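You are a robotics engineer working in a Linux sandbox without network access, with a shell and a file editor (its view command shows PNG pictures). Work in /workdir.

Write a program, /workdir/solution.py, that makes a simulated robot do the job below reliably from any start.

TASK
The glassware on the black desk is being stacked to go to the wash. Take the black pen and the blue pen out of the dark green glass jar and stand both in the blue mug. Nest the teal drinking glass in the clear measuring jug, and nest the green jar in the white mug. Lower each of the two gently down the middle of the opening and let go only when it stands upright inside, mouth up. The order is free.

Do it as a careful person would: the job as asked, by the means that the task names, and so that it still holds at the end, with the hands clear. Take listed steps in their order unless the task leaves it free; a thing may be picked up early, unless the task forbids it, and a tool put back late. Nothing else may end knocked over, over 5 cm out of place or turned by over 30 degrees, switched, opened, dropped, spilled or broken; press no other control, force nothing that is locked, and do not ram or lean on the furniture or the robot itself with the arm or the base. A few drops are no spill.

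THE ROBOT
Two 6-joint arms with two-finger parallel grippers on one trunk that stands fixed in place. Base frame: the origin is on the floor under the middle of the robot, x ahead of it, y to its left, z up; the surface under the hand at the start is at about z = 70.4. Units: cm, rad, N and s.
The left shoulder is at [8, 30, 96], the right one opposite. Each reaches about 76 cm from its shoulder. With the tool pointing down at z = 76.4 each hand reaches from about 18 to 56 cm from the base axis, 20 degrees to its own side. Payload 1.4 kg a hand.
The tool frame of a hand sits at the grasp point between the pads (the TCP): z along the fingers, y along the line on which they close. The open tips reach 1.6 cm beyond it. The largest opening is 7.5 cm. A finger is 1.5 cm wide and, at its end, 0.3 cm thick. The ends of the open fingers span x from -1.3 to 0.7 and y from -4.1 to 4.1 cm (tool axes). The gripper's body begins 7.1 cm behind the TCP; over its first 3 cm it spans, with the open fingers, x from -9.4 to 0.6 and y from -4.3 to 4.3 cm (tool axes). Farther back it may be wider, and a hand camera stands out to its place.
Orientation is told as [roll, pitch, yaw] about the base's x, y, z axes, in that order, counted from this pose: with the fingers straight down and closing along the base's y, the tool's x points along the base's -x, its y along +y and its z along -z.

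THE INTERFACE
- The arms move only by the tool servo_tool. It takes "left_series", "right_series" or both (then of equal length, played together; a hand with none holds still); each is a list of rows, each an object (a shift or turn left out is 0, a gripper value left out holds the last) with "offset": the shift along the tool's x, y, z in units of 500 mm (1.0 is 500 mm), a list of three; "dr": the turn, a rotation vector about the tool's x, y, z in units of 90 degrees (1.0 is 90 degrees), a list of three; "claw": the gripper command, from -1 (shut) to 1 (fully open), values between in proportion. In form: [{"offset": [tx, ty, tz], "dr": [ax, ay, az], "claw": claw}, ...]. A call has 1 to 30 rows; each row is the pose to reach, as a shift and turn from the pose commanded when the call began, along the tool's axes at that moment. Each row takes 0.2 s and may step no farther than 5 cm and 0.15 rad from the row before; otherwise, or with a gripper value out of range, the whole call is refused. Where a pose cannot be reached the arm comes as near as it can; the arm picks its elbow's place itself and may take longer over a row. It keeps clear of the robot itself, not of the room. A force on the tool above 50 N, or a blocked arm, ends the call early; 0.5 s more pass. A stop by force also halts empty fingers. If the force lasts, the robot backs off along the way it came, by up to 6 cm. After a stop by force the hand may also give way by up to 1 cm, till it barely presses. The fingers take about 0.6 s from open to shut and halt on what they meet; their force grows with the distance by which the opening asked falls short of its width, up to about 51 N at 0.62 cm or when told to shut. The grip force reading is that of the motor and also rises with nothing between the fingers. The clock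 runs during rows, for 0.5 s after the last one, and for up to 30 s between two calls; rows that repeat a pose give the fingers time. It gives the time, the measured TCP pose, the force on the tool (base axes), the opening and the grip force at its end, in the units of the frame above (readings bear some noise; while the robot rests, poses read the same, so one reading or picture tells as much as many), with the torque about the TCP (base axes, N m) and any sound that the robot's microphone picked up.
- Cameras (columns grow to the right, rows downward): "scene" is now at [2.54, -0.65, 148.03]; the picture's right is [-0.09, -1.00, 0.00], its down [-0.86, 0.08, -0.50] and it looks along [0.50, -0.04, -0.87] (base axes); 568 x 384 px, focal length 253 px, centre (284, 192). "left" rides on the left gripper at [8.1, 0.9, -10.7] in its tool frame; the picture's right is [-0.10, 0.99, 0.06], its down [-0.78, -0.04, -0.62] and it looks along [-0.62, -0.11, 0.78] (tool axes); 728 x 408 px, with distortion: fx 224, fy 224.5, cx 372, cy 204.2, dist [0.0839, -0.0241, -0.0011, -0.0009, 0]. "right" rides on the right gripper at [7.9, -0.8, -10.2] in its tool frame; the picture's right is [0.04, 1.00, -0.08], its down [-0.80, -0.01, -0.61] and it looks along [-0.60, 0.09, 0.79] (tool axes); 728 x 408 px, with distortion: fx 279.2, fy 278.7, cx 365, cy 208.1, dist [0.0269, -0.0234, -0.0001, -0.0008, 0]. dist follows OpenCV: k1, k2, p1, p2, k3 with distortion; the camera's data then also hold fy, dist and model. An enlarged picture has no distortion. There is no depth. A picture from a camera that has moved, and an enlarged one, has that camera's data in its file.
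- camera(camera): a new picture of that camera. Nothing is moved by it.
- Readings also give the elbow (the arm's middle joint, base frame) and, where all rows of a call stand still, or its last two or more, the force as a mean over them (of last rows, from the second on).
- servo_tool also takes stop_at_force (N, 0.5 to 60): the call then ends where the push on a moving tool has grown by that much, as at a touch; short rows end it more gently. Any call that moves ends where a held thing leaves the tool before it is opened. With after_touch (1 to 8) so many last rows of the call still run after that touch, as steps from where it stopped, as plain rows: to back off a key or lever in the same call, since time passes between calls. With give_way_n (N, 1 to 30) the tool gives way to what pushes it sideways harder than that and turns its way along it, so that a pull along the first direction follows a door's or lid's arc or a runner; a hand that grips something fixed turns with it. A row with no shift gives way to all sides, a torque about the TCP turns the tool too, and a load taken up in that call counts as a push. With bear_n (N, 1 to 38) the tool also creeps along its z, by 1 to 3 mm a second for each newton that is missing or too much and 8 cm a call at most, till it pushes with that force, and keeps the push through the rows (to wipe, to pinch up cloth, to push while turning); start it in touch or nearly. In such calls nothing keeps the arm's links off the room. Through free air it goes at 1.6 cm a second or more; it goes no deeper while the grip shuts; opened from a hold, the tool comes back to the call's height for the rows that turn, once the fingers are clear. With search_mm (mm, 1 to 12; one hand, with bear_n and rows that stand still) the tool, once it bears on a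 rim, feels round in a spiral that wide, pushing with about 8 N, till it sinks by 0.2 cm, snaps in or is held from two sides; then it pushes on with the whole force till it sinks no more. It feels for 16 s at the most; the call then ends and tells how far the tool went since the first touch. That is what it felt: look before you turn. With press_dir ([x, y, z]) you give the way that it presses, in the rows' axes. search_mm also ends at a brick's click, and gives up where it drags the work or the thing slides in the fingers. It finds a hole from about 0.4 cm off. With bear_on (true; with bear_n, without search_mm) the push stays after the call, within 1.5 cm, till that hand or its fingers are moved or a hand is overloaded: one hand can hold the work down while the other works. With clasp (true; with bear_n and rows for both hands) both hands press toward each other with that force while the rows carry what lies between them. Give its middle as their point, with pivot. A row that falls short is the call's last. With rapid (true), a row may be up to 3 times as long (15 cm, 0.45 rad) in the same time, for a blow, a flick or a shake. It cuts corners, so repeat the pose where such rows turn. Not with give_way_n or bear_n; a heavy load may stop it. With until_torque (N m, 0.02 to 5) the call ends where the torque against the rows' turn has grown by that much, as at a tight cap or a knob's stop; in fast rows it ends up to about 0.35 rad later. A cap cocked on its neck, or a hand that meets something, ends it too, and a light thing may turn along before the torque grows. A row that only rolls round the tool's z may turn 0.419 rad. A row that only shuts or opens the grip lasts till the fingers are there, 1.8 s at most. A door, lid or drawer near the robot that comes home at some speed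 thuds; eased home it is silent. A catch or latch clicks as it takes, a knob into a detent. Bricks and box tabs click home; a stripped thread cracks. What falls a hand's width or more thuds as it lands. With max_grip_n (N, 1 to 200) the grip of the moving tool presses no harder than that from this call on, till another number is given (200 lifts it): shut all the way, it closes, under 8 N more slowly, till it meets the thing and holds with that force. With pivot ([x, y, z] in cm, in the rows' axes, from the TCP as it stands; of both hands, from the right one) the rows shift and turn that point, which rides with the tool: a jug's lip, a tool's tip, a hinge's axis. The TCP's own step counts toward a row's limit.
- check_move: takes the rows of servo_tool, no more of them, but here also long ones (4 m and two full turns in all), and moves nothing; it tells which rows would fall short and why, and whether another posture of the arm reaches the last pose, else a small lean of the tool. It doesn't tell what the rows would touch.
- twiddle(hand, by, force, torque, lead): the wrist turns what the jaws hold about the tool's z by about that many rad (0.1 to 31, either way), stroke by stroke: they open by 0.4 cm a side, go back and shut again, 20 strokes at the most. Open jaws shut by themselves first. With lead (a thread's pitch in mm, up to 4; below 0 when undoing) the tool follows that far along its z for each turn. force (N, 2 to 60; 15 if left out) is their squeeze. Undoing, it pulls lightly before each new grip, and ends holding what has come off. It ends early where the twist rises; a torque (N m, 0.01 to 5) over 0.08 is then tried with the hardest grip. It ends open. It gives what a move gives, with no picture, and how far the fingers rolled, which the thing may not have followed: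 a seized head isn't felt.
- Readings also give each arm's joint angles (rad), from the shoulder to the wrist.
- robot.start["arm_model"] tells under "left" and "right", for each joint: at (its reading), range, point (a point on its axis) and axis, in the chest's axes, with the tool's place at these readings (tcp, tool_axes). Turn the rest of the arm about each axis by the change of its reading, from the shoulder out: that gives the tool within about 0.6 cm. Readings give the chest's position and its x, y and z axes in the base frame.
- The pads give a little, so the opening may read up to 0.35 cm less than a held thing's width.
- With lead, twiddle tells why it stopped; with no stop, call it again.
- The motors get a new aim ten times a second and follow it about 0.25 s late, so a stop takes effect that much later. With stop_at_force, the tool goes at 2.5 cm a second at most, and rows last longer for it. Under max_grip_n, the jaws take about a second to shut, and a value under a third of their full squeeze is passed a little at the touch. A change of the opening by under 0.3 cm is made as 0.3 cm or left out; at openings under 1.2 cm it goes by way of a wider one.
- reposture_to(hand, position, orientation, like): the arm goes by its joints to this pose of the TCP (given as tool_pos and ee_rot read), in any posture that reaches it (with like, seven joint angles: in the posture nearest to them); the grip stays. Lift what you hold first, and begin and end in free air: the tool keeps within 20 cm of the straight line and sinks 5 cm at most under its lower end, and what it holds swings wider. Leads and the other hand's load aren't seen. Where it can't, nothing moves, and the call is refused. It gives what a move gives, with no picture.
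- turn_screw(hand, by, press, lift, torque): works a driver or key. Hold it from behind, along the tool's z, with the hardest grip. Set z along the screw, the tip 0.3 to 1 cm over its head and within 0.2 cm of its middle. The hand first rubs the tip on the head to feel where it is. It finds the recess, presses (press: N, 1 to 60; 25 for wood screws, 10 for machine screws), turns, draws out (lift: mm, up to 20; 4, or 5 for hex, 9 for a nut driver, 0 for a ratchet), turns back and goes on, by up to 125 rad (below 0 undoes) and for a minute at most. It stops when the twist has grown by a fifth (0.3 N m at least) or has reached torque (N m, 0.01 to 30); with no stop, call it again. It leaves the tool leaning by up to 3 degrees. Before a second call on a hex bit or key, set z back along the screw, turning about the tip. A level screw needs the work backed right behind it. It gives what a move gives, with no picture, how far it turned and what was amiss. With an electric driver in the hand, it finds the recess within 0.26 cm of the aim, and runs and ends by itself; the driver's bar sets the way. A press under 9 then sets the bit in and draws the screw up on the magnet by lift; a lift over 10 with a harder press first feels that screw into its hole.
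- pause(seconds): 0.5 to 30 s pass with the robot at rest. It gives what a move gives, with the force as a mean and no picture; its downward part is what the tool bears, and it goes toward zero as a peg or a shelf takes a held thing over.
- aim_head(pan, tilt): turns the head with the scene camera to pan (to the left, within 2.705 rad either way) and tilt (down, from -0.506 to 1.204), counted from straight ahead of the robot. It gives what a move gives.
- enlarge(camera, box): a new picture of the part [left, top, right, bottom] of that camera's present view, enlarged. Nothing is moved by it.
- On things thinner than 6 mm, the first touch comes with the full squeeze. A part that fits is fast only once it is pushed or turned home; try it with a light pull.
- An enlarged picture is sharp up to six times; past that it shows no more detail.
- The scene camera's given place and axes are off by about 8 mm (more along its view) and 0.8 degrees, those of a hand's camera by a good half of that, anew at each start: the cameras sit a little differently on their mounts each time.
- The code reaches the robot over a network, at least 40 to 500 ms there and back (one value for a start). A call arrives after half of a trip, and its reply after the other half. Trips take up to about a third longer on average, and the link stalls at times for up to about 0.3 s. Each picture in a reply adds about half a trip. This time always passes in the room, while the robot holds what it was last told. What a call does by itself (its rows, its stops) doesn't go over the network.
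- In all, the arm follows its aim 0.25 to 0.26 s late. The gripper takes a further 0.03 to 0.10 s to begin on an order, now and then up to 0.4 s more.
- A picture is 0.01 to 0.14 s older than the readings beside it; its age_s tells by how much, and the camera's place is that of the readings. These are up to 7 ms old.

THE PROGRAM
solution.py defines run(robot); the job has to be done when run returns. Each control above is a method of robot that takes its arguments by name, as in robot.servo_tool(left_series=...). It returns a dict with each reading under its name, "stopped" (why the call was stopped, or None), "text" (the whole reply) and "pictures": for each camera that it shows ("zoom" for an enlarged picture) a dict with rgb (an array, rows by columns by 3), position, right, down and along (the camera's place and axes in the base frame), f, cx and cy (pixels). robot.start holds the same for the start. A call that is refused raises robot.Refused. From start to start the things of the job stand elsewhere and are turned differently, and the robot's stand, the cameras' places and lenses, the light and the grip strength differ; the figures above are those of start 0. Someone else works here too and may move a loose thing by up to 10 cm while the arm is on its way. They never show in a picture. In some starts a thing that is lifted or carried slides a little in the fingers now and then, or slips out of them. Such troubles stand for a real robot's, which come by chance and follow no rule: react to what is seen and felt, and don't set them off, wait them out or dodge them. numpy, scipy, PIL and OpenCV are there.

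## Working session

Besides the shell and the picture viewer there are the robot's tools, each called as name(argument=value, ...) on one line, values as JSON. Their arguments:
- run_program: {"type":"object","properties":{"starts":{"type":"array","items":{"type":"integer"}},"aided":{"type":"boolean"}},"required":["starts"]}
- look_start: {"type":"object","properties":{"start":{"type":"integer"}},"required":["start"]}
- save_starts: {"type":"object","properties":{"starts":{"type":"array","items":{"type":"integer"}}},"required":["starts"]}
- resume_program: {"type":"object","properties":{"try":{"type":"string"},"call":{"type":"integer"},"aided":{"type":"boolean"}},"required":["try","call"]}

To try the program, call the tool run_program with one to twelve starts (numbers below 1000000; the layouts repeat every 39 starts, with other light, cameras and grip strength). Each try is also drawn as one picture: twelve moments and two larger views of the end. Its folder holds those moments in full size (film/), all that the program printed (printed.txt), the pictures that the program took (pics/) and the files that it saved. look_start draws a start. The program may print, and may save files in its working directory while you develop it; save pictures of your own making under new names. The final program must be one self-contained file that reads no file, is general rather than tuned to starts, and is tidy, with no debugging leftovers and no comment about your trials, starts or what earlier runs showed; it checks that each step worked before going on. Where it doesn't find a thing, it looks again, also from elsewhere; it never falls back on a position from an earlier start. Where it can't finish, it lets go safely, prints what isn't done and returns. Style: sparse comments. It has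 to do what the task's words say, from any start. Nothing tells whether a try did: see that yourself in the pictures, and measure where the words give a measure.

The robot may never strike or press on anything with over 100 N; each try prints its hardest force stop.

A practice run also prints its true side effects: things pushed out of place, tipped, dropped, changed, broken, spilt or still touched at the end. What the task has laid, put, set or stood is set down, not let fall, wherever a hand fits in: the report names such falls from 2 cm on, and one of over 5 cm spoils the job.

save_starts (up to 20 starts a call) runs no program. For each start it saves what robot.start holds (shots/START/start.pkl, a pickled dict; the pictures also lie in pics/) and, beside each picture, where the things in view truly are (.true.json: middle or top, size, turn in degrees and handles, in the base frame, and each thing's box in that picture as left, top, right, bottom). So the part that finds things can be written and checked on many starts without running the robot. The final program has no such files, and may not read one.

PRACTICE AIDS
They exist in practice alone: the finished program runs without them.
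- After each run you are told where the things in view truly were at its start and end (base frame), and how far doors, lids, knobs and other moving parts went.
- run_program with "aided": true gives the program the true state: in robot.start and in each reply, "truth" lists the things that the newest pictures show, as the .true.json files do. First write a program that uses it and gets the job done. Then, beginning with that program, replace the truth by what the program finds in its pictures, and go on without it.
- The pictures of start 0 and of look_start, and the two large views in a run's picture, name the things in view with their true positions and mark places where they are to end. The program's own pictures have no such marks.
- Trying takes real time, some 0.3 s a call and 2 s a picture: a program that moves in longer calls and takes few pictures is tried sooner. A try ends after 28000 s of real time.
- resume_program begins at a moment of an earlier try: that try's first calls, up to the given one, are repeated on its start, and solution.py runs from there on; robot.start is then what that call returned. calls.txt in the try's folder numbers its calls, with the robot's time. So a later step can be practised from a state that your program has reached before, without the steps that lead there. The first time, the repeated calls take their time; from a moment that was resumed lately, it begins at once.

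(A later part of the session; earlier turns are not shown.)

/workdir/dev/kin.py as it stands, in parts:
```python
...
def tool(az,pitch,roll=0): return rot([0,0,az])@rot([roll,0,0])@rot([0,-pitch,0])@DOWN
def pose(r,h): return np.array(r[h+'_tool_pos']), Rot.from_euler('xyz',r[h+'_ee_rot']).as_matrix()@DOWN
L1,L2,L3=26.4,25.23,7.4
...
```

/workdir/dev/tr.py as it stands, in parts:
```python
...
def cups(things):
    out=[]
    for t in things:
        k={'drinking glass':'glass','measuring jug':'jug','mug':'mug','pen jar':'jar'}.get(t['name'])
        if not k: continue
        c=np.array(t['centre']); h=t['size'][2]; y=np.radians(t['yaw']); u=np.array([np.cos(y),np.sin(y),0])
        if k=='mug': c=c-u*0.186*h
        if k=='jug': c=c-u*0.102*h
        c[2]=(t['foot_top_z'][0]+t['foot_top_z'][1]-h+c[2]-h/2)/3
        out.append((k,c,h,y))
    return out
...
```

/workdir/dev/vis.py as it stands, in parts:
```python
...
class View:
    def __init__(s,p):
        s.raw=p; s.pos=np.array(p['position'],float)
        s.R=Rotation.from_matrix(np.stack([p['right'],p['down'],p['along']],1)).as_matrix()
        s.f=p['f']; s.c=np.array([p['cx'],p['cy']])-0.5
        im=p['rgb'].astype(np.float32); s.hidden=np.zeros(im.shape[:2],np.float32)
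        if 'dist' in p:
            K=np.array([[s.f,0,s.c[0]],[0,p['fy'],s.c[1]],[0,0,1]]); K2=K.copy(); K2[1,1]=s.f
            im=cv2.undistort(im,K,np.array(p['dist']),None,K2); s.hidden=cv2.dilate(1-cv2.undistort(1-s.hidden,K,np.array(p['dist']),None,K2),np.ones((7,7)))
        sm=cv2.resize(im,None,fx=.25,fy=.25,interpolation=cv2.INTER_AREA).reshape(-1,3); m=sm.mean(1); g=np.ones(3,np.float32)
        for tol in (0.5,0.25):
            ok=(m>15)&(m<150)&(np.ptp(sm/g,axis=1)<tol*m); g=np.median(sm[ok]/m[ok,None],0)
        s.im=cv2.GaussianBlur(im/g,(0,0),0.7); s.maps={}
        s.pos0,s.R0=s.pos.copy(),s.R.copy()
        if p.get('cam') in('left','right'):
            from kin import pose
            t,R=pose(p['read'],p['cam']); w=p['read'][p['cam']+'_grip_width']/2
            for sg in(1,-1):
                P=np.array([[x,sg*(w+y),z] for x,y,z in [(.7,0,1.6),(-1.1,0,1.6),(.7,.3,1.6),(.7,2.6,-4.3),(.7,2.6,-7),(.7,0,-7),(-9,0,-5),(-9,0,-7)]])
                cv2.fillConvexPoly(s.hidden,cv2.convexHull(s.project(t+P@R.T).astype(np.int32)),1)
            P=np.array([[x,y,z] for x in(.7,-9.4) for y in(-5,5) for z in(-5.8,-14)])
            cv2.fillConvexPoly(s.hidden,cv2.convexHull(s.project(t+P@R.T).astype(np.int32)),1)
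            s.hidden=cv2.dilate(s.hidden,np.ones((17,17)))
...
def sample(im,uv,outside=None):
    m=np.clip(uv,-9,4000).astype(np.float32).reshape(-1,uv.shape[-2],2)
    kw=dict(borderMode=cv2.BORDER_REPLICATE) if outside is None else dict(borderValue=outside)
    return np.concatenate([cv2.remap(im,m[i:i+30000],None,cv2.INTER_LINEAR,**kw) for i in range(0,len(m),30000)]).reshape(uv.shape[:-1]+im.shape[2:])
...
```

View /workdir/v/m.png

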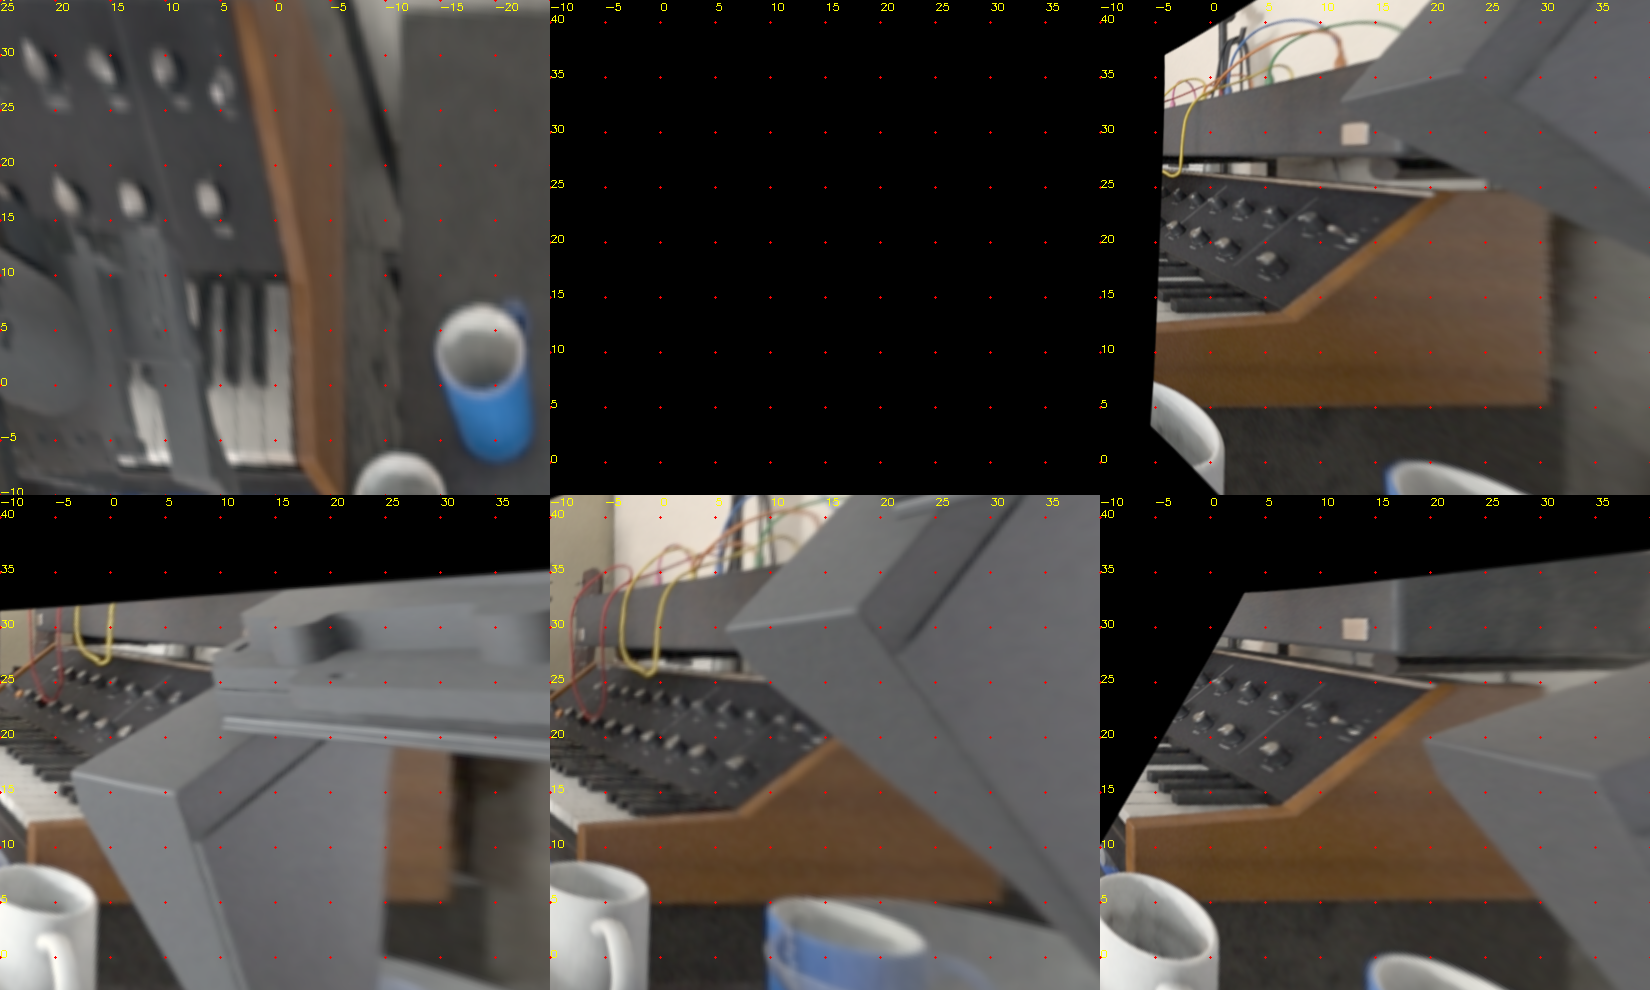

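```bash
cd /workdir; mkdir -p src; cat > src/a_geometry.py <<'E'
"""Stack the glassware: pens into the blue mug, jar into the white mug, glass into the jug.

The outlines of the five vessels are fitted in every picture. One Kalman filter turns these fits
into the vessels' places and the errors of cameras and arms. Units: cm, rad, N. Poses are 4 x 4.
"""
from collections import namedtuple

import cv2
import numpy as np
from numpy.linalg import inv, norm
from scipy.spatial.transform import Rotation

SIDES = {'left': 1, 'right': -1}
UP = np.array([0.0, 0.0, 1.0])
TOOL_DOWN = np.diag([-1.0, 1.0, -1.0, 1.0])
FULL_OPENING = 7.5
UPPER_ARM, FOREARM, WRIST_LINK = 26.4, 25.23, 7.4

# Proportions, as fractions of the vessel's own height; then the range of that height.
Shape = namedtuple('Shape', 'mouth lip foot heel wall floor handle low high')
SHAPES = {
    'glass': Shape(0.280, 0.030, 0.243, 0.0, 0.022, 0.075, 0.0, 10.5, 16.0),
    'blue': Shape(0.420, 0.023, 0.397, 0.055, 0.046, 0.100, 0.82, 7.8, 11.8),
    'jar': Shape(0.280, 0.030, 0.243, 0.0, 0.022, 0.075, 0.0, 9.8, 14.8),
    'white': Shape(0.420, 0.023, 0.397, 0.055, 0.046, 0.100, 0.82, 7.8, 11.8),
    'jug': Shape(0.412, 0.012, 0.312, 0.0, 0.020, 0.047, 0.70, 11.8, 17.8),
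}
NAMES = {'glass': 'teal glass', 'blue': 'blue mug', 'jar': 'green jar', 'white': 'white mug',
         'jug': 'measuring jug'}
PEN_LENGTH, PEN_RADIUS = 1.25, 0.04  # in jar heights


class Setback(Exception):
    """A step did not work as planned."""


# ---------------------------------------------------------------------------------- geometry

def vec(*parts):
    return np.stack(np.broadcast_arrays(*parts), -1).astype(float)


def unit(v):
    return v / (norm(v, axis=-1, keepdims=True) + 1e-12)


def grid(*axes):
    return [a.ravel() for a in np.meshgrid(*axes, indexing='ij')]


def pose(shift=(0, 0, 0), turn=(0, 0, 0)):
    shift, turn = np.broadcast_arrays(np.asarray(shift, float), np.asarray(turn, float))
    out = np.tile(np.eye(4), shift.shape[:-1] + (1, 1))
    out[..., :3, 3] = shift
    out[..., :3, :3] = Rotation.from_rotvec(turn.reshape(-1, 3).copy()).as_matrix().reshape(
        turn.shape + (3,))
    return out


def turn_of(T):
    return Rotation.from_matrix(T[..., :3, :3].reshape(-1, 3, 3)).as_rotvec().reshape(
        T.shape[:-2] + (3,))


def moved(T, shift=(0, 0, 0), turn=(0, 0, 0)):
    """T shifted, and turned about its own origin, in base axes."""
    out = pose(shift, turn) @ T
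    out[..., :3, 3] = T[..., :3, 3] + shift
    return out


def difference(start, end):
    return end[..., :3, 3] - start[..., :3, 3], turn_of(end @ inv(start))


def between(start, end, parts):
    shift, turn = difference(start, end)
    parts = np.asarray(parts)[:, None]
    return moved(start[..., None, :, :], shift[..., None, :] * parts, turn[..., None, :] * parts)


def apply(T, points):
    return np.asarray(points) @ np.swapaxes(T[..., :3, :3], -1, -2) + T[..., None, :3, 3]


def leaning(axis):
    """The smallest turn that takes the vertical to this axis."""
    return unit(np.cross(UP, axis)) * np.arccos(np.clip(axis[..., 2:], -1, 1))


def tool_pose(place, heading, pitch):
    return pose(place, vec(0, 0, heading)) @ pose(turn=vec(0, -np.asarray(pitch), 0)) @ TOOL_DOWN


def bearing(v):
    return np.arctan2(v[..., 1], v[..., 0])


# -------------------------------------------------------------------------------------- arms

def shoulder(side):
    return np.array([6.0, 30.0 * SIDES[side], 96.0])


def posture(side, T):
    """Joint points, joint axes, and the room left before a joint or the reach runs out."""
    wrist = apply(T, [[-4.4, 0, -16.63]])[..., 0, :]
    swing = bearing(wrist - shoulder(side))
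    out, across = vec(np.cos(swing), np.sin(swing), 0), vec(-np.sin(swing), np.cos(swing), 0)

    def ray(angle):
        return out * np.sin(angle)[..., None] + UP * np.cos(angle)[..., None]

    x, y, z = (T[..., :3, i] for i in range(3))
    dip = np.arctan2((z * out).sum(-1), z[..., 2]) % (2 * np.pi)
    root, knuckle = shoulder(side) + 2 * out, wrist - WRIST_LINK * ray(dip)
    span = norm(knuckle - root, axis=-1)
    bend = np.arccos(np.clip((span**2 - UPPER_ARM**2 - FOREARM**2) / (2 * UPPER_ARM * FOREARM),
                             -1, 1))
    lift = (np.arctan2(((knuckle - root) * out).sum(-1), (knuckle - root)[..., 2])
            - np.arctan2(FOREARM * np.sin(bend), UPPER_ARM + FOREARM * np.cos(bend)))
    top = ray(dip - np.pi / 2)
    yaw = np.arcsin(np.clip((z * across).sum(-1), -1, 1))
    roll = np.arctan2((y * top).sum(-1), -(x * top).sum(-1))
    room = np.min([(51.35 - span) / 6, 2.75 - bend, lift + 1.3, 1.8 - abs(swing),
                   1.52 - abs(dip - lift - bend - 0.24), 1.35 - abs(yaw), 2.0 - abs(roll),
                   (((wrist - root) * out).sum(-1) - 3) / 20], axis=0)
    points = np.stack([root - 2 * out, root, root + UPPER_ARM * ray(lift), knuckle,
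                       wrist + 4 * top, wrist], -2)
    return points, np.stack([UP + 0 * out, across, across, across, top, z], -2), room


def finger_balls(opening):
    rows = [(0.3, 1.3, 0.3), (-0.6, 1.3, 0.3), (0.2, 0, 0.35), (-1.7, 0, 0.35), (0.1, -1.4, 0.45),
            (-1.4, -1.4, 0.45), (-3, -1.4, 0.45), (-0.2, -3, 0.8), (-2.2, -3, 0.8), (-4.3, -3, 0.8)]
    return np.array([(x, s * (opening / 2 + r), z, r) for x, z, r in rows for s in (1, -1)])


def body_balls(side, T, opening):
    """Centres and radii of balls that cover the hand behind its fingers, and the arm."""
    wide = max(opening / 2 + 0.5, 2.1)
    hand = np.array([(x, y, -6.6, 2.3) for x in (-1.4, -4.4, -7.5) for y in (-wide, wide)]
                    + [(-4.4, 0, -10.5, 3.1), (-4.4, 0, -13.5, 3.1), (-8.5, 0, -9.3, 2.0),
                       (1, 0, -12.2, 1.4), (4, 0, -12.2, 1.6), (8.2, 0.9 * SIDES[side], -12.2, 2.3)])
    joints = posture(side, T)[0]
    links = [joints[..., [i], :] + (joints[..., [i + 1], :] - joints[..., [i], :]) * t
             for i in (1, 2) for t in (0, 0.2, 0.4, 0.6, 0.8)]
    centres = np.concatenate([apply(T, hand[:, :3])] + links + [joints[..., 3:, :]], -2)
    return centres, np.r_[hand[:, 3], 5, 4, 4, 4, 5, 5.5, 5, 4, 3.5, 3.5, 4, 4, 3.5]


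def finger_hulls(opening):
    corners = np.array([(0.5, 0, 1.6), (-0.9, 0, 1.6), (0.5, 0.3, 1.6), (0.5, 2.3, -4.6),
                        (0.5, 2.5, -7), (0.5, 0, -7), (-9, 0, -6.2), (-9, 2.5, -6.2)])
    rail = [(x, y, z) for x in (0.6, -9.4) for y in (-4.5, 4.5) for z in (-6.1, -13)]
    return [(corners + (0, opening / 2, 0)) * (1, s, 1) for s in (1, -1)] + [np.array(rail)]


def finger_edges(side):
    """Points and directions along the edges of the open fingers that their camera sees."""
    chain = [(-4.43, 0.19, -2.5), (-0.79, 0.05, 1.6), (0.46, 0.05, 1.6), (0.46, 0.3, 1.6),
             (0.46, 0.79, -1.3), (0.46, 2.21, -4.6), (0.46, 2.47, -6)]
    lines = [(a, b, n, s) for s in (1, -1) for a, b, n in zip(chain, chain[1:], (10, 3, 1, 6, 8, 4))]
    lines.append(((0.46, 0, -6.25), (0.46, 2.47, -6.25), 8, -SIDES[side]))
    points, ways = [], []
    for a, b, n, s in lines:
        a, b = (np.array([a, b]) + (0, FULL_OPENING / 2, 0)) * (1, s, 1)
        points += [a + (b - a) * (i + 0.5) / n for i in range(n)]
        ways += [unit(b - a)] * n
    return np.array(points), np.array(ways)


def read_pose(reading, side):
    turn = Rotation.from_euler('xyz', reading[side + '_ee_rot']).as_rotvec()
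    return pose(reading[side + '_tool_pos'], turn) @ TOOL_DOWN


E
cat > src/b_pictures.py <<'E'
# ---------------------------------------------------------------------------------- pictures

def likeness(kind, image):
    """About 1 on the vessel's colour and 0 elsewhere; for the pale ones, a brightness."""
    r, g, b = image[..., 0], image[..., 1], image[..., 2]
    if kind == 'glass':
        value = np.minimum(np.minimum(g, b) - r, 3.5 * (g - 0.6 * b)) / (g + 15) / 0.45 - 0.2
    elif kind == 'blue':
        value = np.minimum(b - g, 0.7 * (b - r)) / (b + 15) / 0.2 - 0.6
    elif kind == 'jar':
        value = np.minimum(g - b, 2.2 * g - 2 * r) / (g + 10) / 0.26 - 0.15
    else:
        return np.log(image.min(-1) + 12) / (0.8 if kind == 'white' else 0.3)
    return np.clip(value, 0, 1)


def sample(image, pixels, outside=None):
    flat = np.clip(pixels, -9, 4000).astype(np.float32).reshape(-1, pixels.shape[-2], 2)
    border = {'borderMode': cv2.BORDER_REPLICATE} if outside is None else {'borderValue': outside}
    parts = [cv2.remap(image, flat[i:i + 30000], None, cv2.INTER_LINEAR, **border)
             for i in range(0, len(flat), 30000)]
    return np.concatenate(parts).reshape(pixels.shape[:-1] + image.shape[2:])


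def outline(kind, eye, n=8):
    """Outline of a vessel of height 1 as seen from eye: points, normals, validity, part.

    The parts are 0 rim, 1 foot, 2 sides, 3 a mug's near lip.
    """
    shape = SHAPES[kind]
    eye = eye[..., None, :]
    slope, above = shape.mouth - shape.foot, eye[..., 2] > 1
    flank = np.arccos(np.clip((shape.foot + slope * eye[..., 2]) / norm(eye[..., :2], axis=-1),
                              -1, 1))
    rise, arc = (np.arange(n) + 0.5) / n, (np.arange(2 * n) + 0.5) / n - 1
    angle = bearing(eye) + np.concatenate(
        [np.where(above, np.pi + (np.pi - flank) * arc, flank * arc), flank * arc,
         flank + 0 * rise, 0 * rise - flank, 2.2 * rise - 1.1 + 0 * flank], -1)
    part = np.repeat([0, 1, 2, 3], [2 * n, 2 * n, 2 * n, n])
    level = np.r_[np.ones(2 * n), np.zeros(2 * n), rise, rise, np.ones(n)]
    rounding = shape.heel + level * (shape.lip - shape.heel)
    radius = shape.foot + level * slope - rounding
    if kind == 'blue':
        rounding[part == 3] *= -0.5
    cos, sin = np.cos(angle), np.sin(angle)
    points = core = vec(radius * cos, radius * sin, shape.heel + level * (1 - shape.lip - shape.heel))
    sign = np.where((part == 1) | above, 1, -1)[..., None]
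    for _ in range(2):
        normals = unit(np.where(part[:, None] == 2, vec(cos, sin, -slope),
                                sign * np.cross(vec(-sin, cos, 0), eye - points)))
        points = core + rounding[:, None] * normals
    lip_shows = (eye[..., 2] > 1.3) & (kind in ('blue', 'white'))
    return points, normals, (part == 0) | np.where(part == 3, lip_shows, flank > 0.5), part


def behind(kind, frame, eye, points):
    """Which points the vessel in this frame hides from eye."""
    back = inv(frame)
    start = apply(back, points)
    way = apply(back, [eye]) - start + 1e-9
    ends = np.sort([-start[..., 2] / way[..., 2], (1.02 - start[..., 2]) / way[..., 2]], 0).clip(0, 1)
    nearest = -(start * way)[..., :2].sum(-1) / (way[..., :2]**2).sum(-1)
    hit = start + np.clip(nearest, *ends)[..., None] * way
    return (ends[0] < ends[1]) & (norm(hit[..., :2], axis=-1) < SHAPES[kind].mouth + 0.02)


class View:
    """A white-balanced pinhole picture, with the readings that go with it."""

    def __init__(self, camera, picture, reading):
        self.camera, self.reading = camera, reading
        axes = np.stack([picture['right'], picture['down'], picture['along']], 1)
        self.told = self.pose = pose(picture['position'], Rotation.from_matrix(axes).as_rotvec())
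        self.focal, self.centre = picture['f'], np.array([picture['cx'], picture['cy']]) - 0.5
        self.tools = {side: read_pose(reading, side) for side in SIDES}
        image = np.asarray(picture['rgb'], np.float32)
        small = cv2.resize(image, None, fx=0.25, fy=0.25, interpolation=cv2.INTER_AREA).reshape(-1, 3)
        level, cast = small.mean(1), np.ones(3, np.float32)
        for tint in (0.5, 0.25):
            grey = (level > 15) & (level < 150) & (np.ptp(small / cast, axis=1) < tint * level)
            if grey.any():
                cast = np.median(small[grey] / level[grey, None], 0)
        self.image = cv2.GaussianBlur(image / cast, (0, 0), 0.7)
        self.covered = np.zeros(image.shape[:2], np.float32)
        self.maps, self.frames, self.matches = {}, {}, {}

    @property
    def eye(self):
        return self.pose[:3, 3]

    def project(self, points, camera_pose=None):
        T = self.pose if camera_pose is None else camera_pose
        local = (points - T[..., None, :3, 3]) @ T[..., :3, :3]
        return self.centre + self.focal * local[..., :2] / np.maximum(local[..., 2:], 1e-3)

    def shows(self, pixels):
        return sample(self.covered, pixels, 1) < 0.5

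    def colour(self, kind, pixels):
        if kind not in self.maps:
            self.maps[kind] = likeness(kind, self.image)
        return sample(self.maps[kind], pixels)

    def contrast(self, kind, part, pixels, outward):
        """How much more like the vessel the picture is inside an edge than outside."""
        def step(name):
            return self.colour(name, pixels - outward) - self.colour(name, pixels + outward)

        value = step(kind)
        if kind == 'blue':
            value = np.where(part == 0, np.maximum(value, step('white')), value)
        return np.clip(value, -0.3, 1)

    def edges(self, kind, part, pixels, normals, reach):
        """Distance along each normal to the vessel's edge, and how clear that edge is."""
        steps = np.arange(-reach - 1, reach + 1.1, 0.5)
        line, along = pixels + steps[:, None, None] * normals, normals[:, ::-1] * (1, -1)
        slope = norm(sum(s * np.sqrt(sample(self.image, line + 0.75 * s * normals + k * along) + 30)
                         for k in (-1.5, 0, 1.5) for s in (1, -1)), axis=-1)
        clear = self.contrast(kind, part, line, 2.5 * normals).clip(0)
        peak = (slope[1:-1] >= slope[:-2]) & (slope[1:-1] > slope[2:])
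        merit = peak * (np.sqrt(slope) * clear / (1 + (steps[:, None] / reach)**2))[1:-1]
        i, j = merit.argmax(0) + 1, np.arange(len(pixels))
        a, b, c = slope[i - 1, j], slope[i, j], slope[i + 1, j]
        distance = steps[i] + 0.25 * np.clip((c - a) / (abs(2 * b - a - c) + 1e-6), -1, 1)
        return distance, clear[i, j] * (clear[i, j] > 0.2) * (merit.max(0) > 0)

    def edge_field(self):
        """Edge direction (doubled angle) times a saturating strength."""
        down, right = np.gradient(np.log(self.image.mean(2) + 10))
        return np.dstack([right**2 - down**2, 2 * right * down]) / (
            right**2 + down**2 + 0.04**2)[..., None]


E
cat > src/c_world.py <<'E'
# ------------------------------------------------------------------------------------- world

Trace = namedtuple('Trace', 'kind points part pixels normals scale')


class World:
    """What is known of the vessels, the furniture and the errors of the robot's readings."""

    RESIDUAL = np.array([0.12] * 3 + [0.005] * 3)

    def __init__(self):
        spreads = {'desk': [5.0], 'scene': [0.5, 0.5, 1.0] + [0.01] * 3, 'head': [0.0007] * 3}
        for side in SIDES:
            spreads[side, 'turn'] = np.radians([1, 1, 1, 1.5, 3, 4.5, 0.4, 0.4, 0.4])
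            spreads[side, 'shift'] = [0.006] * 3 + [0.009] * 3 + [0.25] * 3 + [0.12] * 3
            spreads[side, 'rest'] = self.RESIDUAL
        # A vessel has x, y, height of its foot over the desk, two tilts and its own height.
        spreads.update({kind: [0.0] * 6 for kind in SHAPES})
        ends = np.cumsum([len(s) for s in spreads.values()])
        self.at = {name: np.arange(end - len(s), end) for (name, s), end in zip(spreads.items(), ends)}
        self.state = np.zeros(ends[-1])
        self.state[self.at['desk']] = 74.0
        self.cov = np.diag(np.concatenate(list(spreads.values()))**2)
        self.known = []
        self.held = {}
        self.mounts = {side: np.zeros(3) for side in SIDES}
        self.synth = None
        self.rng = np.random.default_rng(0)

    @property
    def desk(self):
        return self.state[self.at['desk'][0]]

    def height(self, kind):
        return self.state[self.at[kind][5]]

    def foot(self, kind):
        return self.state[self.at[kind][:3]] + self.desk * UP

    def middle(self, kind):
        return self.foot(kind) + self.height(kind) / 2 * UP

    def loosen(self, name, spread):
        index = self.at[name][:len(spread)]
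        self.cov[index, index] += np.square(spread)

    def fade(self, name, keep, spread):
        index = self.at[name][:len(spread)]
        self.state[index] *= keep
        self.cov[index] *= keep
        self.cov[:, index] *= keep
        self.loosen(name, np.sqrt(1 - keep**2) * np.asarray(spread))

    def put(self, kind, values, spread):
        self.fade(kind, 0, spread)
        self.state[self.at[kind][:len(values)]] = values

    def tool_error(self, side, told, state=None):
        """Shift and turn from a tool pose as it is read to where the tool truly is."""
        state = self.state if state is None else state
        turn, shift, rest = (state[..., self.at[side, name]] for name in ('turn', 'shift', 'rest'))
        points, axes, _ = posture(side, told)
        own = np.swapaxes(told[..., :3, :3], -1, -2)
        levers = np.cross(axes, told[..., None, :3, 3] - points)
        return (shift @ np.concatenate([levers, np.eye(3) + 0 * own, own], -2) + rest[..., :3],
                turn @ np.concatenate([axes, own], -2) + rest[..., 3:])

    def true_tool(self, side, told, state=None):
        return moved(told, *self.tool_error(side, told, state))

    def told_tool(self, side, true, rounds=3):
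        told = true
        for _ in range(rounds):
            shift, turn = self.tool_error(side, told)
            told = moved(true, -shift, -turn)
        return told

    def camera(self, view, state):
        if view.camera == 'scene':
            error = state[..., self.at['scene']]
            return view.told @ pose(error[..., :3], error[..., 3:] + state[..., self.at['head']])
        told = view.tools[view.camera]
        return (self.true_tool(view.camera, told, state) @ pose(-self.mounts[view.camera])
                @ inv(told) @ view.told)

    def vessel(self, kind, tools, state=None):
        state = self.state if state is None else state
        x, y, z, roll, pitch, _ = np.moveaxis(state[..., self.at[kind]], -1, 0)
        if kind not in self.held:
            return pose(vec(x, y, z + state[..., self.at['desk'][0]]), vec(roll, pitch, 0))
        side, grip = self.held[kind]
        return self.true_tool(side, tools[side], state) @ grip @ pose(vec(x, y, z), vec(roll, pitch, 0))

    def frame(self, kind, tools, state=None):
        """The vessel's pose, scaled by its height."""
        height = (self.state if state is None else state)[..., self.at[kind][5]]
        return self.vessel(kind, tools, state) * vec(height, height, height, 1)[..., None, :]

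    def place(self, view):
        """Set the view's pose, and mask what the arms cover in it."""
        view.pose = self.camera(view, self.state)
        view.frames = {kind: self.frame(kind, view.tools) for kind in self.known}
        view.covered[:] = 0
        for side in SIDES:
            tool, opening = self.true_tool(side, view.tools[side]), view.reading[side + '_grip_width']
            for hull in finger_hulls(opening):
                corners = apply(tool, hull)
                if side == view.camera or apply(inv(view.pose), corners)[:, 2].min() > 2:
                    pixels = cv2.convexHull(view.project(corners).clip(-9000, 9000).astype(np.int32))
                    margin = 0.8 * view.focal / norm(tool[:3, 3] - view.eye)
                    cv2.fillConvexPoly(view.covered, pixels, 1)
                    cv2.polylines(view.covered, [pixels], True, 1, int(margin) + 1)
            if side != view.camera:
                centres, radii = body_balls(side, tool, opening)
                depths = apply(inv(view.pose), centres)[:, 2]
                for (u, v), radius, depth in zip(view.project(centres), radii, depths):
                    if depth > radius:
                        cv2.circle(view.covered, (int(u), int(v)),
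                                   int((radius + 0.4) * view.focal / depth), 1, -1)

    def trace(self, view, kind):
        """The part of a vessel's outline that the view should show."""
        frame = view.frames[kind]
        local, normals, seen, part = outline(kind, apply(inv(frame), [view.eye])[0])
        points = apply(frame, local)
        pixels = view.project(points)
        seen = seen & view.shows(pixels)
        for other in view.frames:
            if other != kind and (kind, other) != ('glass', 'jug'):
                seen &= ~behind(other, view.frames[other], view.eye, points)
        normals = unit((normals @ frame[:3, :3].T @ view.pose[:3, :3])[:, :2])
        scale = view.focal / norm(points.mean(0) - view.eye)
        return Trace(kind, local[seen], part[seen], pixels[seen], normals[seen], scale)

    def linearise(self, view, kinds, root):
        """Traces, each with how its pixels move along the columns of root."""
        self.place(view)
        traces = [t for t in (self.trace(view, kind) for kind in kinds) if len(t.part) >= 8]
        states = self.state + 0.01 * root.T
        cameras = self.camera(view, states)
        return [(t, 100 * (view.project(apply(self.frame(t.kind, view.tools, states), t.points),
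                                        cameras) - t.pixels)) for t in traces]

    def update(self, view, kinds):
        """Fit these vessels' outlines: a random search over what is uncertain, then the edges."""
        values, vectors = np.linalg.eigh(self.cov)
        root = (vectors * np.sqrt(abs(values)))[:, values > 1e-12]
        prior, step = self.state, np.zeros(root.shape[1])
        for spread in (1.3, 0.6, 0.25, 0.1):
            fits = self.linearise(view, kinds, root)
            blurs = [spread * np.sqrt((slopes**2).sum(0).mean()) for _, slopes in fits]
            if max(blurs, default=0) < 2:
                break
            tries = spread * self.rng.normal(size=(3000, len(step)))
            tries[0] = 0
            shown = np.concatenate([slopes.reshape(len(step), -1) for _, slopes in fits], 1)
            ways, sizes, _ = np.linalg.svd(shown, full_matrices=False)
            ways = ways[:, :6][:, spread * sizes[:6] > 6]
            tries = tries @ ways @ ways.T
            merit = -0.5 * ((step + tries)**2).sum(1)
            for (t, slopes), blur in zip(fits, blurs):
                pixels = t.pixels + np.tensordot(tries, slopes, 1)
                outward = np.clip(0.35 * blur, 2.5, 1.5 * t.scale) * t.normals
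                merit += (view.contrast(t.kind, t.part, pixels, outward) * view.shows(pixels)).sum(1) * (
                    0.5 if t.kind == 'jug' else 1)
            step = step + tries[merit.argmax()]
            self.state = prior + root @ step
        for reach in (7, 5, 3, 3):
            info, pull = np.eye(len(step)), -step
            view.matches = {}
            for t, slopes in self.linearise(view, kinds, root):
                noise = np.hypot(0.8, 0.07 * t.scale)
                distance, clear = view.edges(t.kind, t.part, t.pixels, t.normals, round(reach * noise))
                weight = clear / (1 + (3 * distance / reach / noise)**2)**2 / (1.3 * noise)**2
                rows = (slopes * t.normals).sum(-1)
                info, pull = info + (rows * weight) @ rows.T, pull + rows @ (weight * distance)
                view.matches[t.kind] = (np.mean((clear > 0) & (abs(distance) < 1.3 * noise)), len(t.part))
            step = step + np.linalg.solve(info, pull)
            self.state = prior + root @ step
        self.cov = root @ inv(info) @ root.T
        self.place(view)

    def observe(self, view, kinds=None):
        """Learn from the vessels that the view shows where they are expected; return those."""
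        kinds = list(self.known if kinds is None else kinds)
        self.fade('head', 0, [0.0007] * 3)
        for kind in kinds:
            self.loosen(kind, [0.03, 0.03])
        state, cov, matches = self.state, self.cov, {}
        while True:
            self.update(view, kinds)
            matches.update(view.matches)
            worst = min(view.matches, key=view.matches.get, default=None)
            if worst is None or view.matches[worst][0] >= 0.55:
                break
            kinds.remove(worst)
            self.state, self.cov = state, cov
        view.matches = matches
        return {kind for kind, (share, count) in matches.items() if share >= 0.55 and count >= 16}

    def candidates(self, view, kind):
        """The likeliest (x, y, height) for a vessel that stands on the desk, best first."""
        shape = SHAPES[kind]
        sizes = [self.height(kind)] if kind in self.known else np.geomspace(shape.low, shape.high, 5)
        tries = vec(*grid(np.arange(12, 95, 0.7), np.arange(-90, 90, 0.7), sizes))
        body = vec(tries[:, 0], tries[:, 1], self.desk + 0.4 * tries[:, 2])
        body += unit((view.eye - body) * (1, 1, 0)) * shape.foot * tries[:, 2:]
        pixels = view.project(body)[:, None]
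        keep = view.shows(pixels)[:, 0]
        if kind in ('white', 'jug'):
            keep &= sample(view.image, pixels)[:, 0].min(1) > (70 if kind == 'white' else 30)
        else:
            keep &= view.colour(kind, pixels)[:, 0] > 0.4
        for other in self.known:
            if other != kind and other not in self.held:
                apart = norm(tries[:, :2] - self.foot(other)[:2], axis=1)
                keep &= (apart > 6) & (apart < 70)
        tries, found = tries[keep], []
        if not len(tries):
            return found

        def merits(places, width):
            feet, heights = vec(places[:, 0], places[:, 1], self.desk), places[:, 2:]
            local, normals, seen, part = outline(kind, (view.eye - feet) / heights, 4)
            spots = view.project(feet[:, None] + heights[:, None] * local)
            blur = np.maximum(width * view.focal / norm(feet - view.eye, axis=1), 1.5)
            outward = unit((normals @ view.pose[:3, :3])[..., :2]) * blur[:, None, None]
            shown = seen & view.shows(spots)
            return ((view.contrast(kind, part, spots, outward) * shown).sum(1)
                    / np.maximum(shown.sum(1), 20))

        merit = np.concatenate([merits(tries[i:i + 8000], 0.7) for i in range(0, len(tries), 8000)])
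        while len(found) < 6 and merit.max() > 0.35:
            best = tries[merit.argmax()]
            merit[norm(tries[:, :2] - best[:2], axis=1) < 4] = 0
            near = best + self.rng.normal(size=(600, 3)) * (0.4, 0.4, 0.4 * (len(sizes) > 1))
            fine = merits(near, 0.3)
            found.append((fine.max(), *near[fine.argmax()]))
        return [place for value, *place in sorted(found, reverse=True) if value > 0.45]

    def adopt(self, view, kind, place):
        """Accept a vessel at a new place if its outline fits there."""
        state, cov, known = self.state.copy(), self.cov.copy(), list(self.known)
        x, y, height = place
        if kind in known:
            self.put(kind, [x, y, 0, 0, 0], [0.7, 0.7, 0, 0, 0])
        else:
            self.put(kind, [x, y, 0, 0, 0, height], [0.7, 0.7, 0, 0, 0, 0.6])
            self.known.append(kind)
            # Were the desk higher, the same picture would show a nearer and smaller vessel.
            link = np.eye(len(state))
            link[self.at[kind][[0, 1, 5]], self.at['desk'][0]] = (
                np.r_[view.eye[:2] - (x, y), -height] / (view.eye[2] - self.desk))
            self.cov = link @ self.cov @ link.T
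        if kind in self.observe(view) and view.matches[kind][0] > 0.62 and view.matches[kind][1] >= 28:
            return True
        self.state, self.cov, self.known = state, cov, known
        self.place(view)
        return False

    def fit_mount(self, side, views):
        """Find how far the hand's camera sits from where it is told, by the open fingers."""
        view, best = views[0], np.zeros(3)
        field = np.mean([v.edge_field() for v in views], 0)
        camera, (points, ways) = inv(view.tools[side]) @ view.told, finger_edges(side)
        double = 2 * bearing(view.project(points + 0.1 * ways, camera) - view.project(points, camera))
        for blur, span in ((3, 1.3), (1, 0.35), (1, 0.1)):
            tries = best + span * vec(*grid(*[np.linspace(-1, 1, 17)] * 3))
            found = sample(cv2.GaussianBlur(field, (0, 0), blur),
                           view.project(points + tries[:, None], camera))
            best = tries[(found * vec(np.cos(double), np.sin(double))).sum((1, 2)).argmin()]
        self.mounts[side] = best

    def fit_synth(self, views):
        """Find the synthesizer beside the desk by its wooden cheek and its last white keys."""
        size = self.desk / 77.6  # the furniture is in proportion to the desk's height
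        along = np.linspace(-5.5, 20, 14)
        top = np.interp(along, (-6.8, 8.3, 22), (12, 13.2, 24.5))
        keys = np.linspace(0, 10, 7)
        probes = [('wood', 1, vec(along, -2.3, top)), ('wood', -1, vec(along, -0.4, top)),
                  ('wood', 0.5, vec(along, -3.3, 7)), ('wood', -0.5, vec(along, -4.3, 4)),
                  ('wood', -0.4, vec(-8, -2.3, [3, 4, 5])), ('pale', 0.5, vec(-5.5, keys, 11.4)),
                  ('pale', -0.5, vec(-8.5, keys, 11))]
        maps = []
        for view in views:
            r, g, b = np.moveaxis(view.image, -1, 0)
            wood = np.minimum(r - g, 1.5 * (g - b)) / (r + 12) / 0.12 - 0.7
            maps.append({'wood': wood.clip(0, 1), 'pale': (view.image.min(-1) / 50 - 1.2).clip(0, 1)})
        feet = np.array([self.foot(kind) for kind in self.known])

        def frames(tries):
            return pose(vec(tries[:, 0], tries[:, 1], self.desk), vec(0, 0, tries[:, 2]))

        def merits(tries, used):
            total = 0
            for name, weight, points in used:
                points, found, count = apply(frames(tries), size * points), 0, 0
                for view, colours in zip(views, maps):
                    pixels = view.project(points)
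                    shown = view.shows(pixels)
                    found, count = found + sample(colours[name], pixels) * shown, count + shown
                total = total + weight * (found / np.maximum(count, 1)).mean(1)
            return total

        tries = vec(*grid(np.arange(8, 80, 1.2), np.arange(-45, 85, 1.2), np.arange(-1.2, 1.2, 0.07)))
        for foot in feet:
            way = foot[:2] - tries[:, :2]
            aside = way[:, 0] * np.sin(tries[:, 2]) - way[:, 1] * np.cos(tries[:, 2])
            tries = tries[(aside > 5) & (norm(way, axis=1) < 85)]
        tries = tries[merits(tries, [('wood', 1, probes[0][2][1::4])]) > 0.2]
        if not len(tries):
            return False
        for spread in (1, 0.4):
            best = tries[np.argsort(-merits(tries, probes))[:8]]
            tries = best.repeat(200, 0) + spread * self.rng.normal(size=(1600, 3)) * (0.8, 0.8, 0.04)
        merit = merits(tries, probes)
        if merit.max() > 1.0:
            self.synth = frames(tries)[merit.argmax()]
        return self.synth is not None


E
```

```text
(no output)
```

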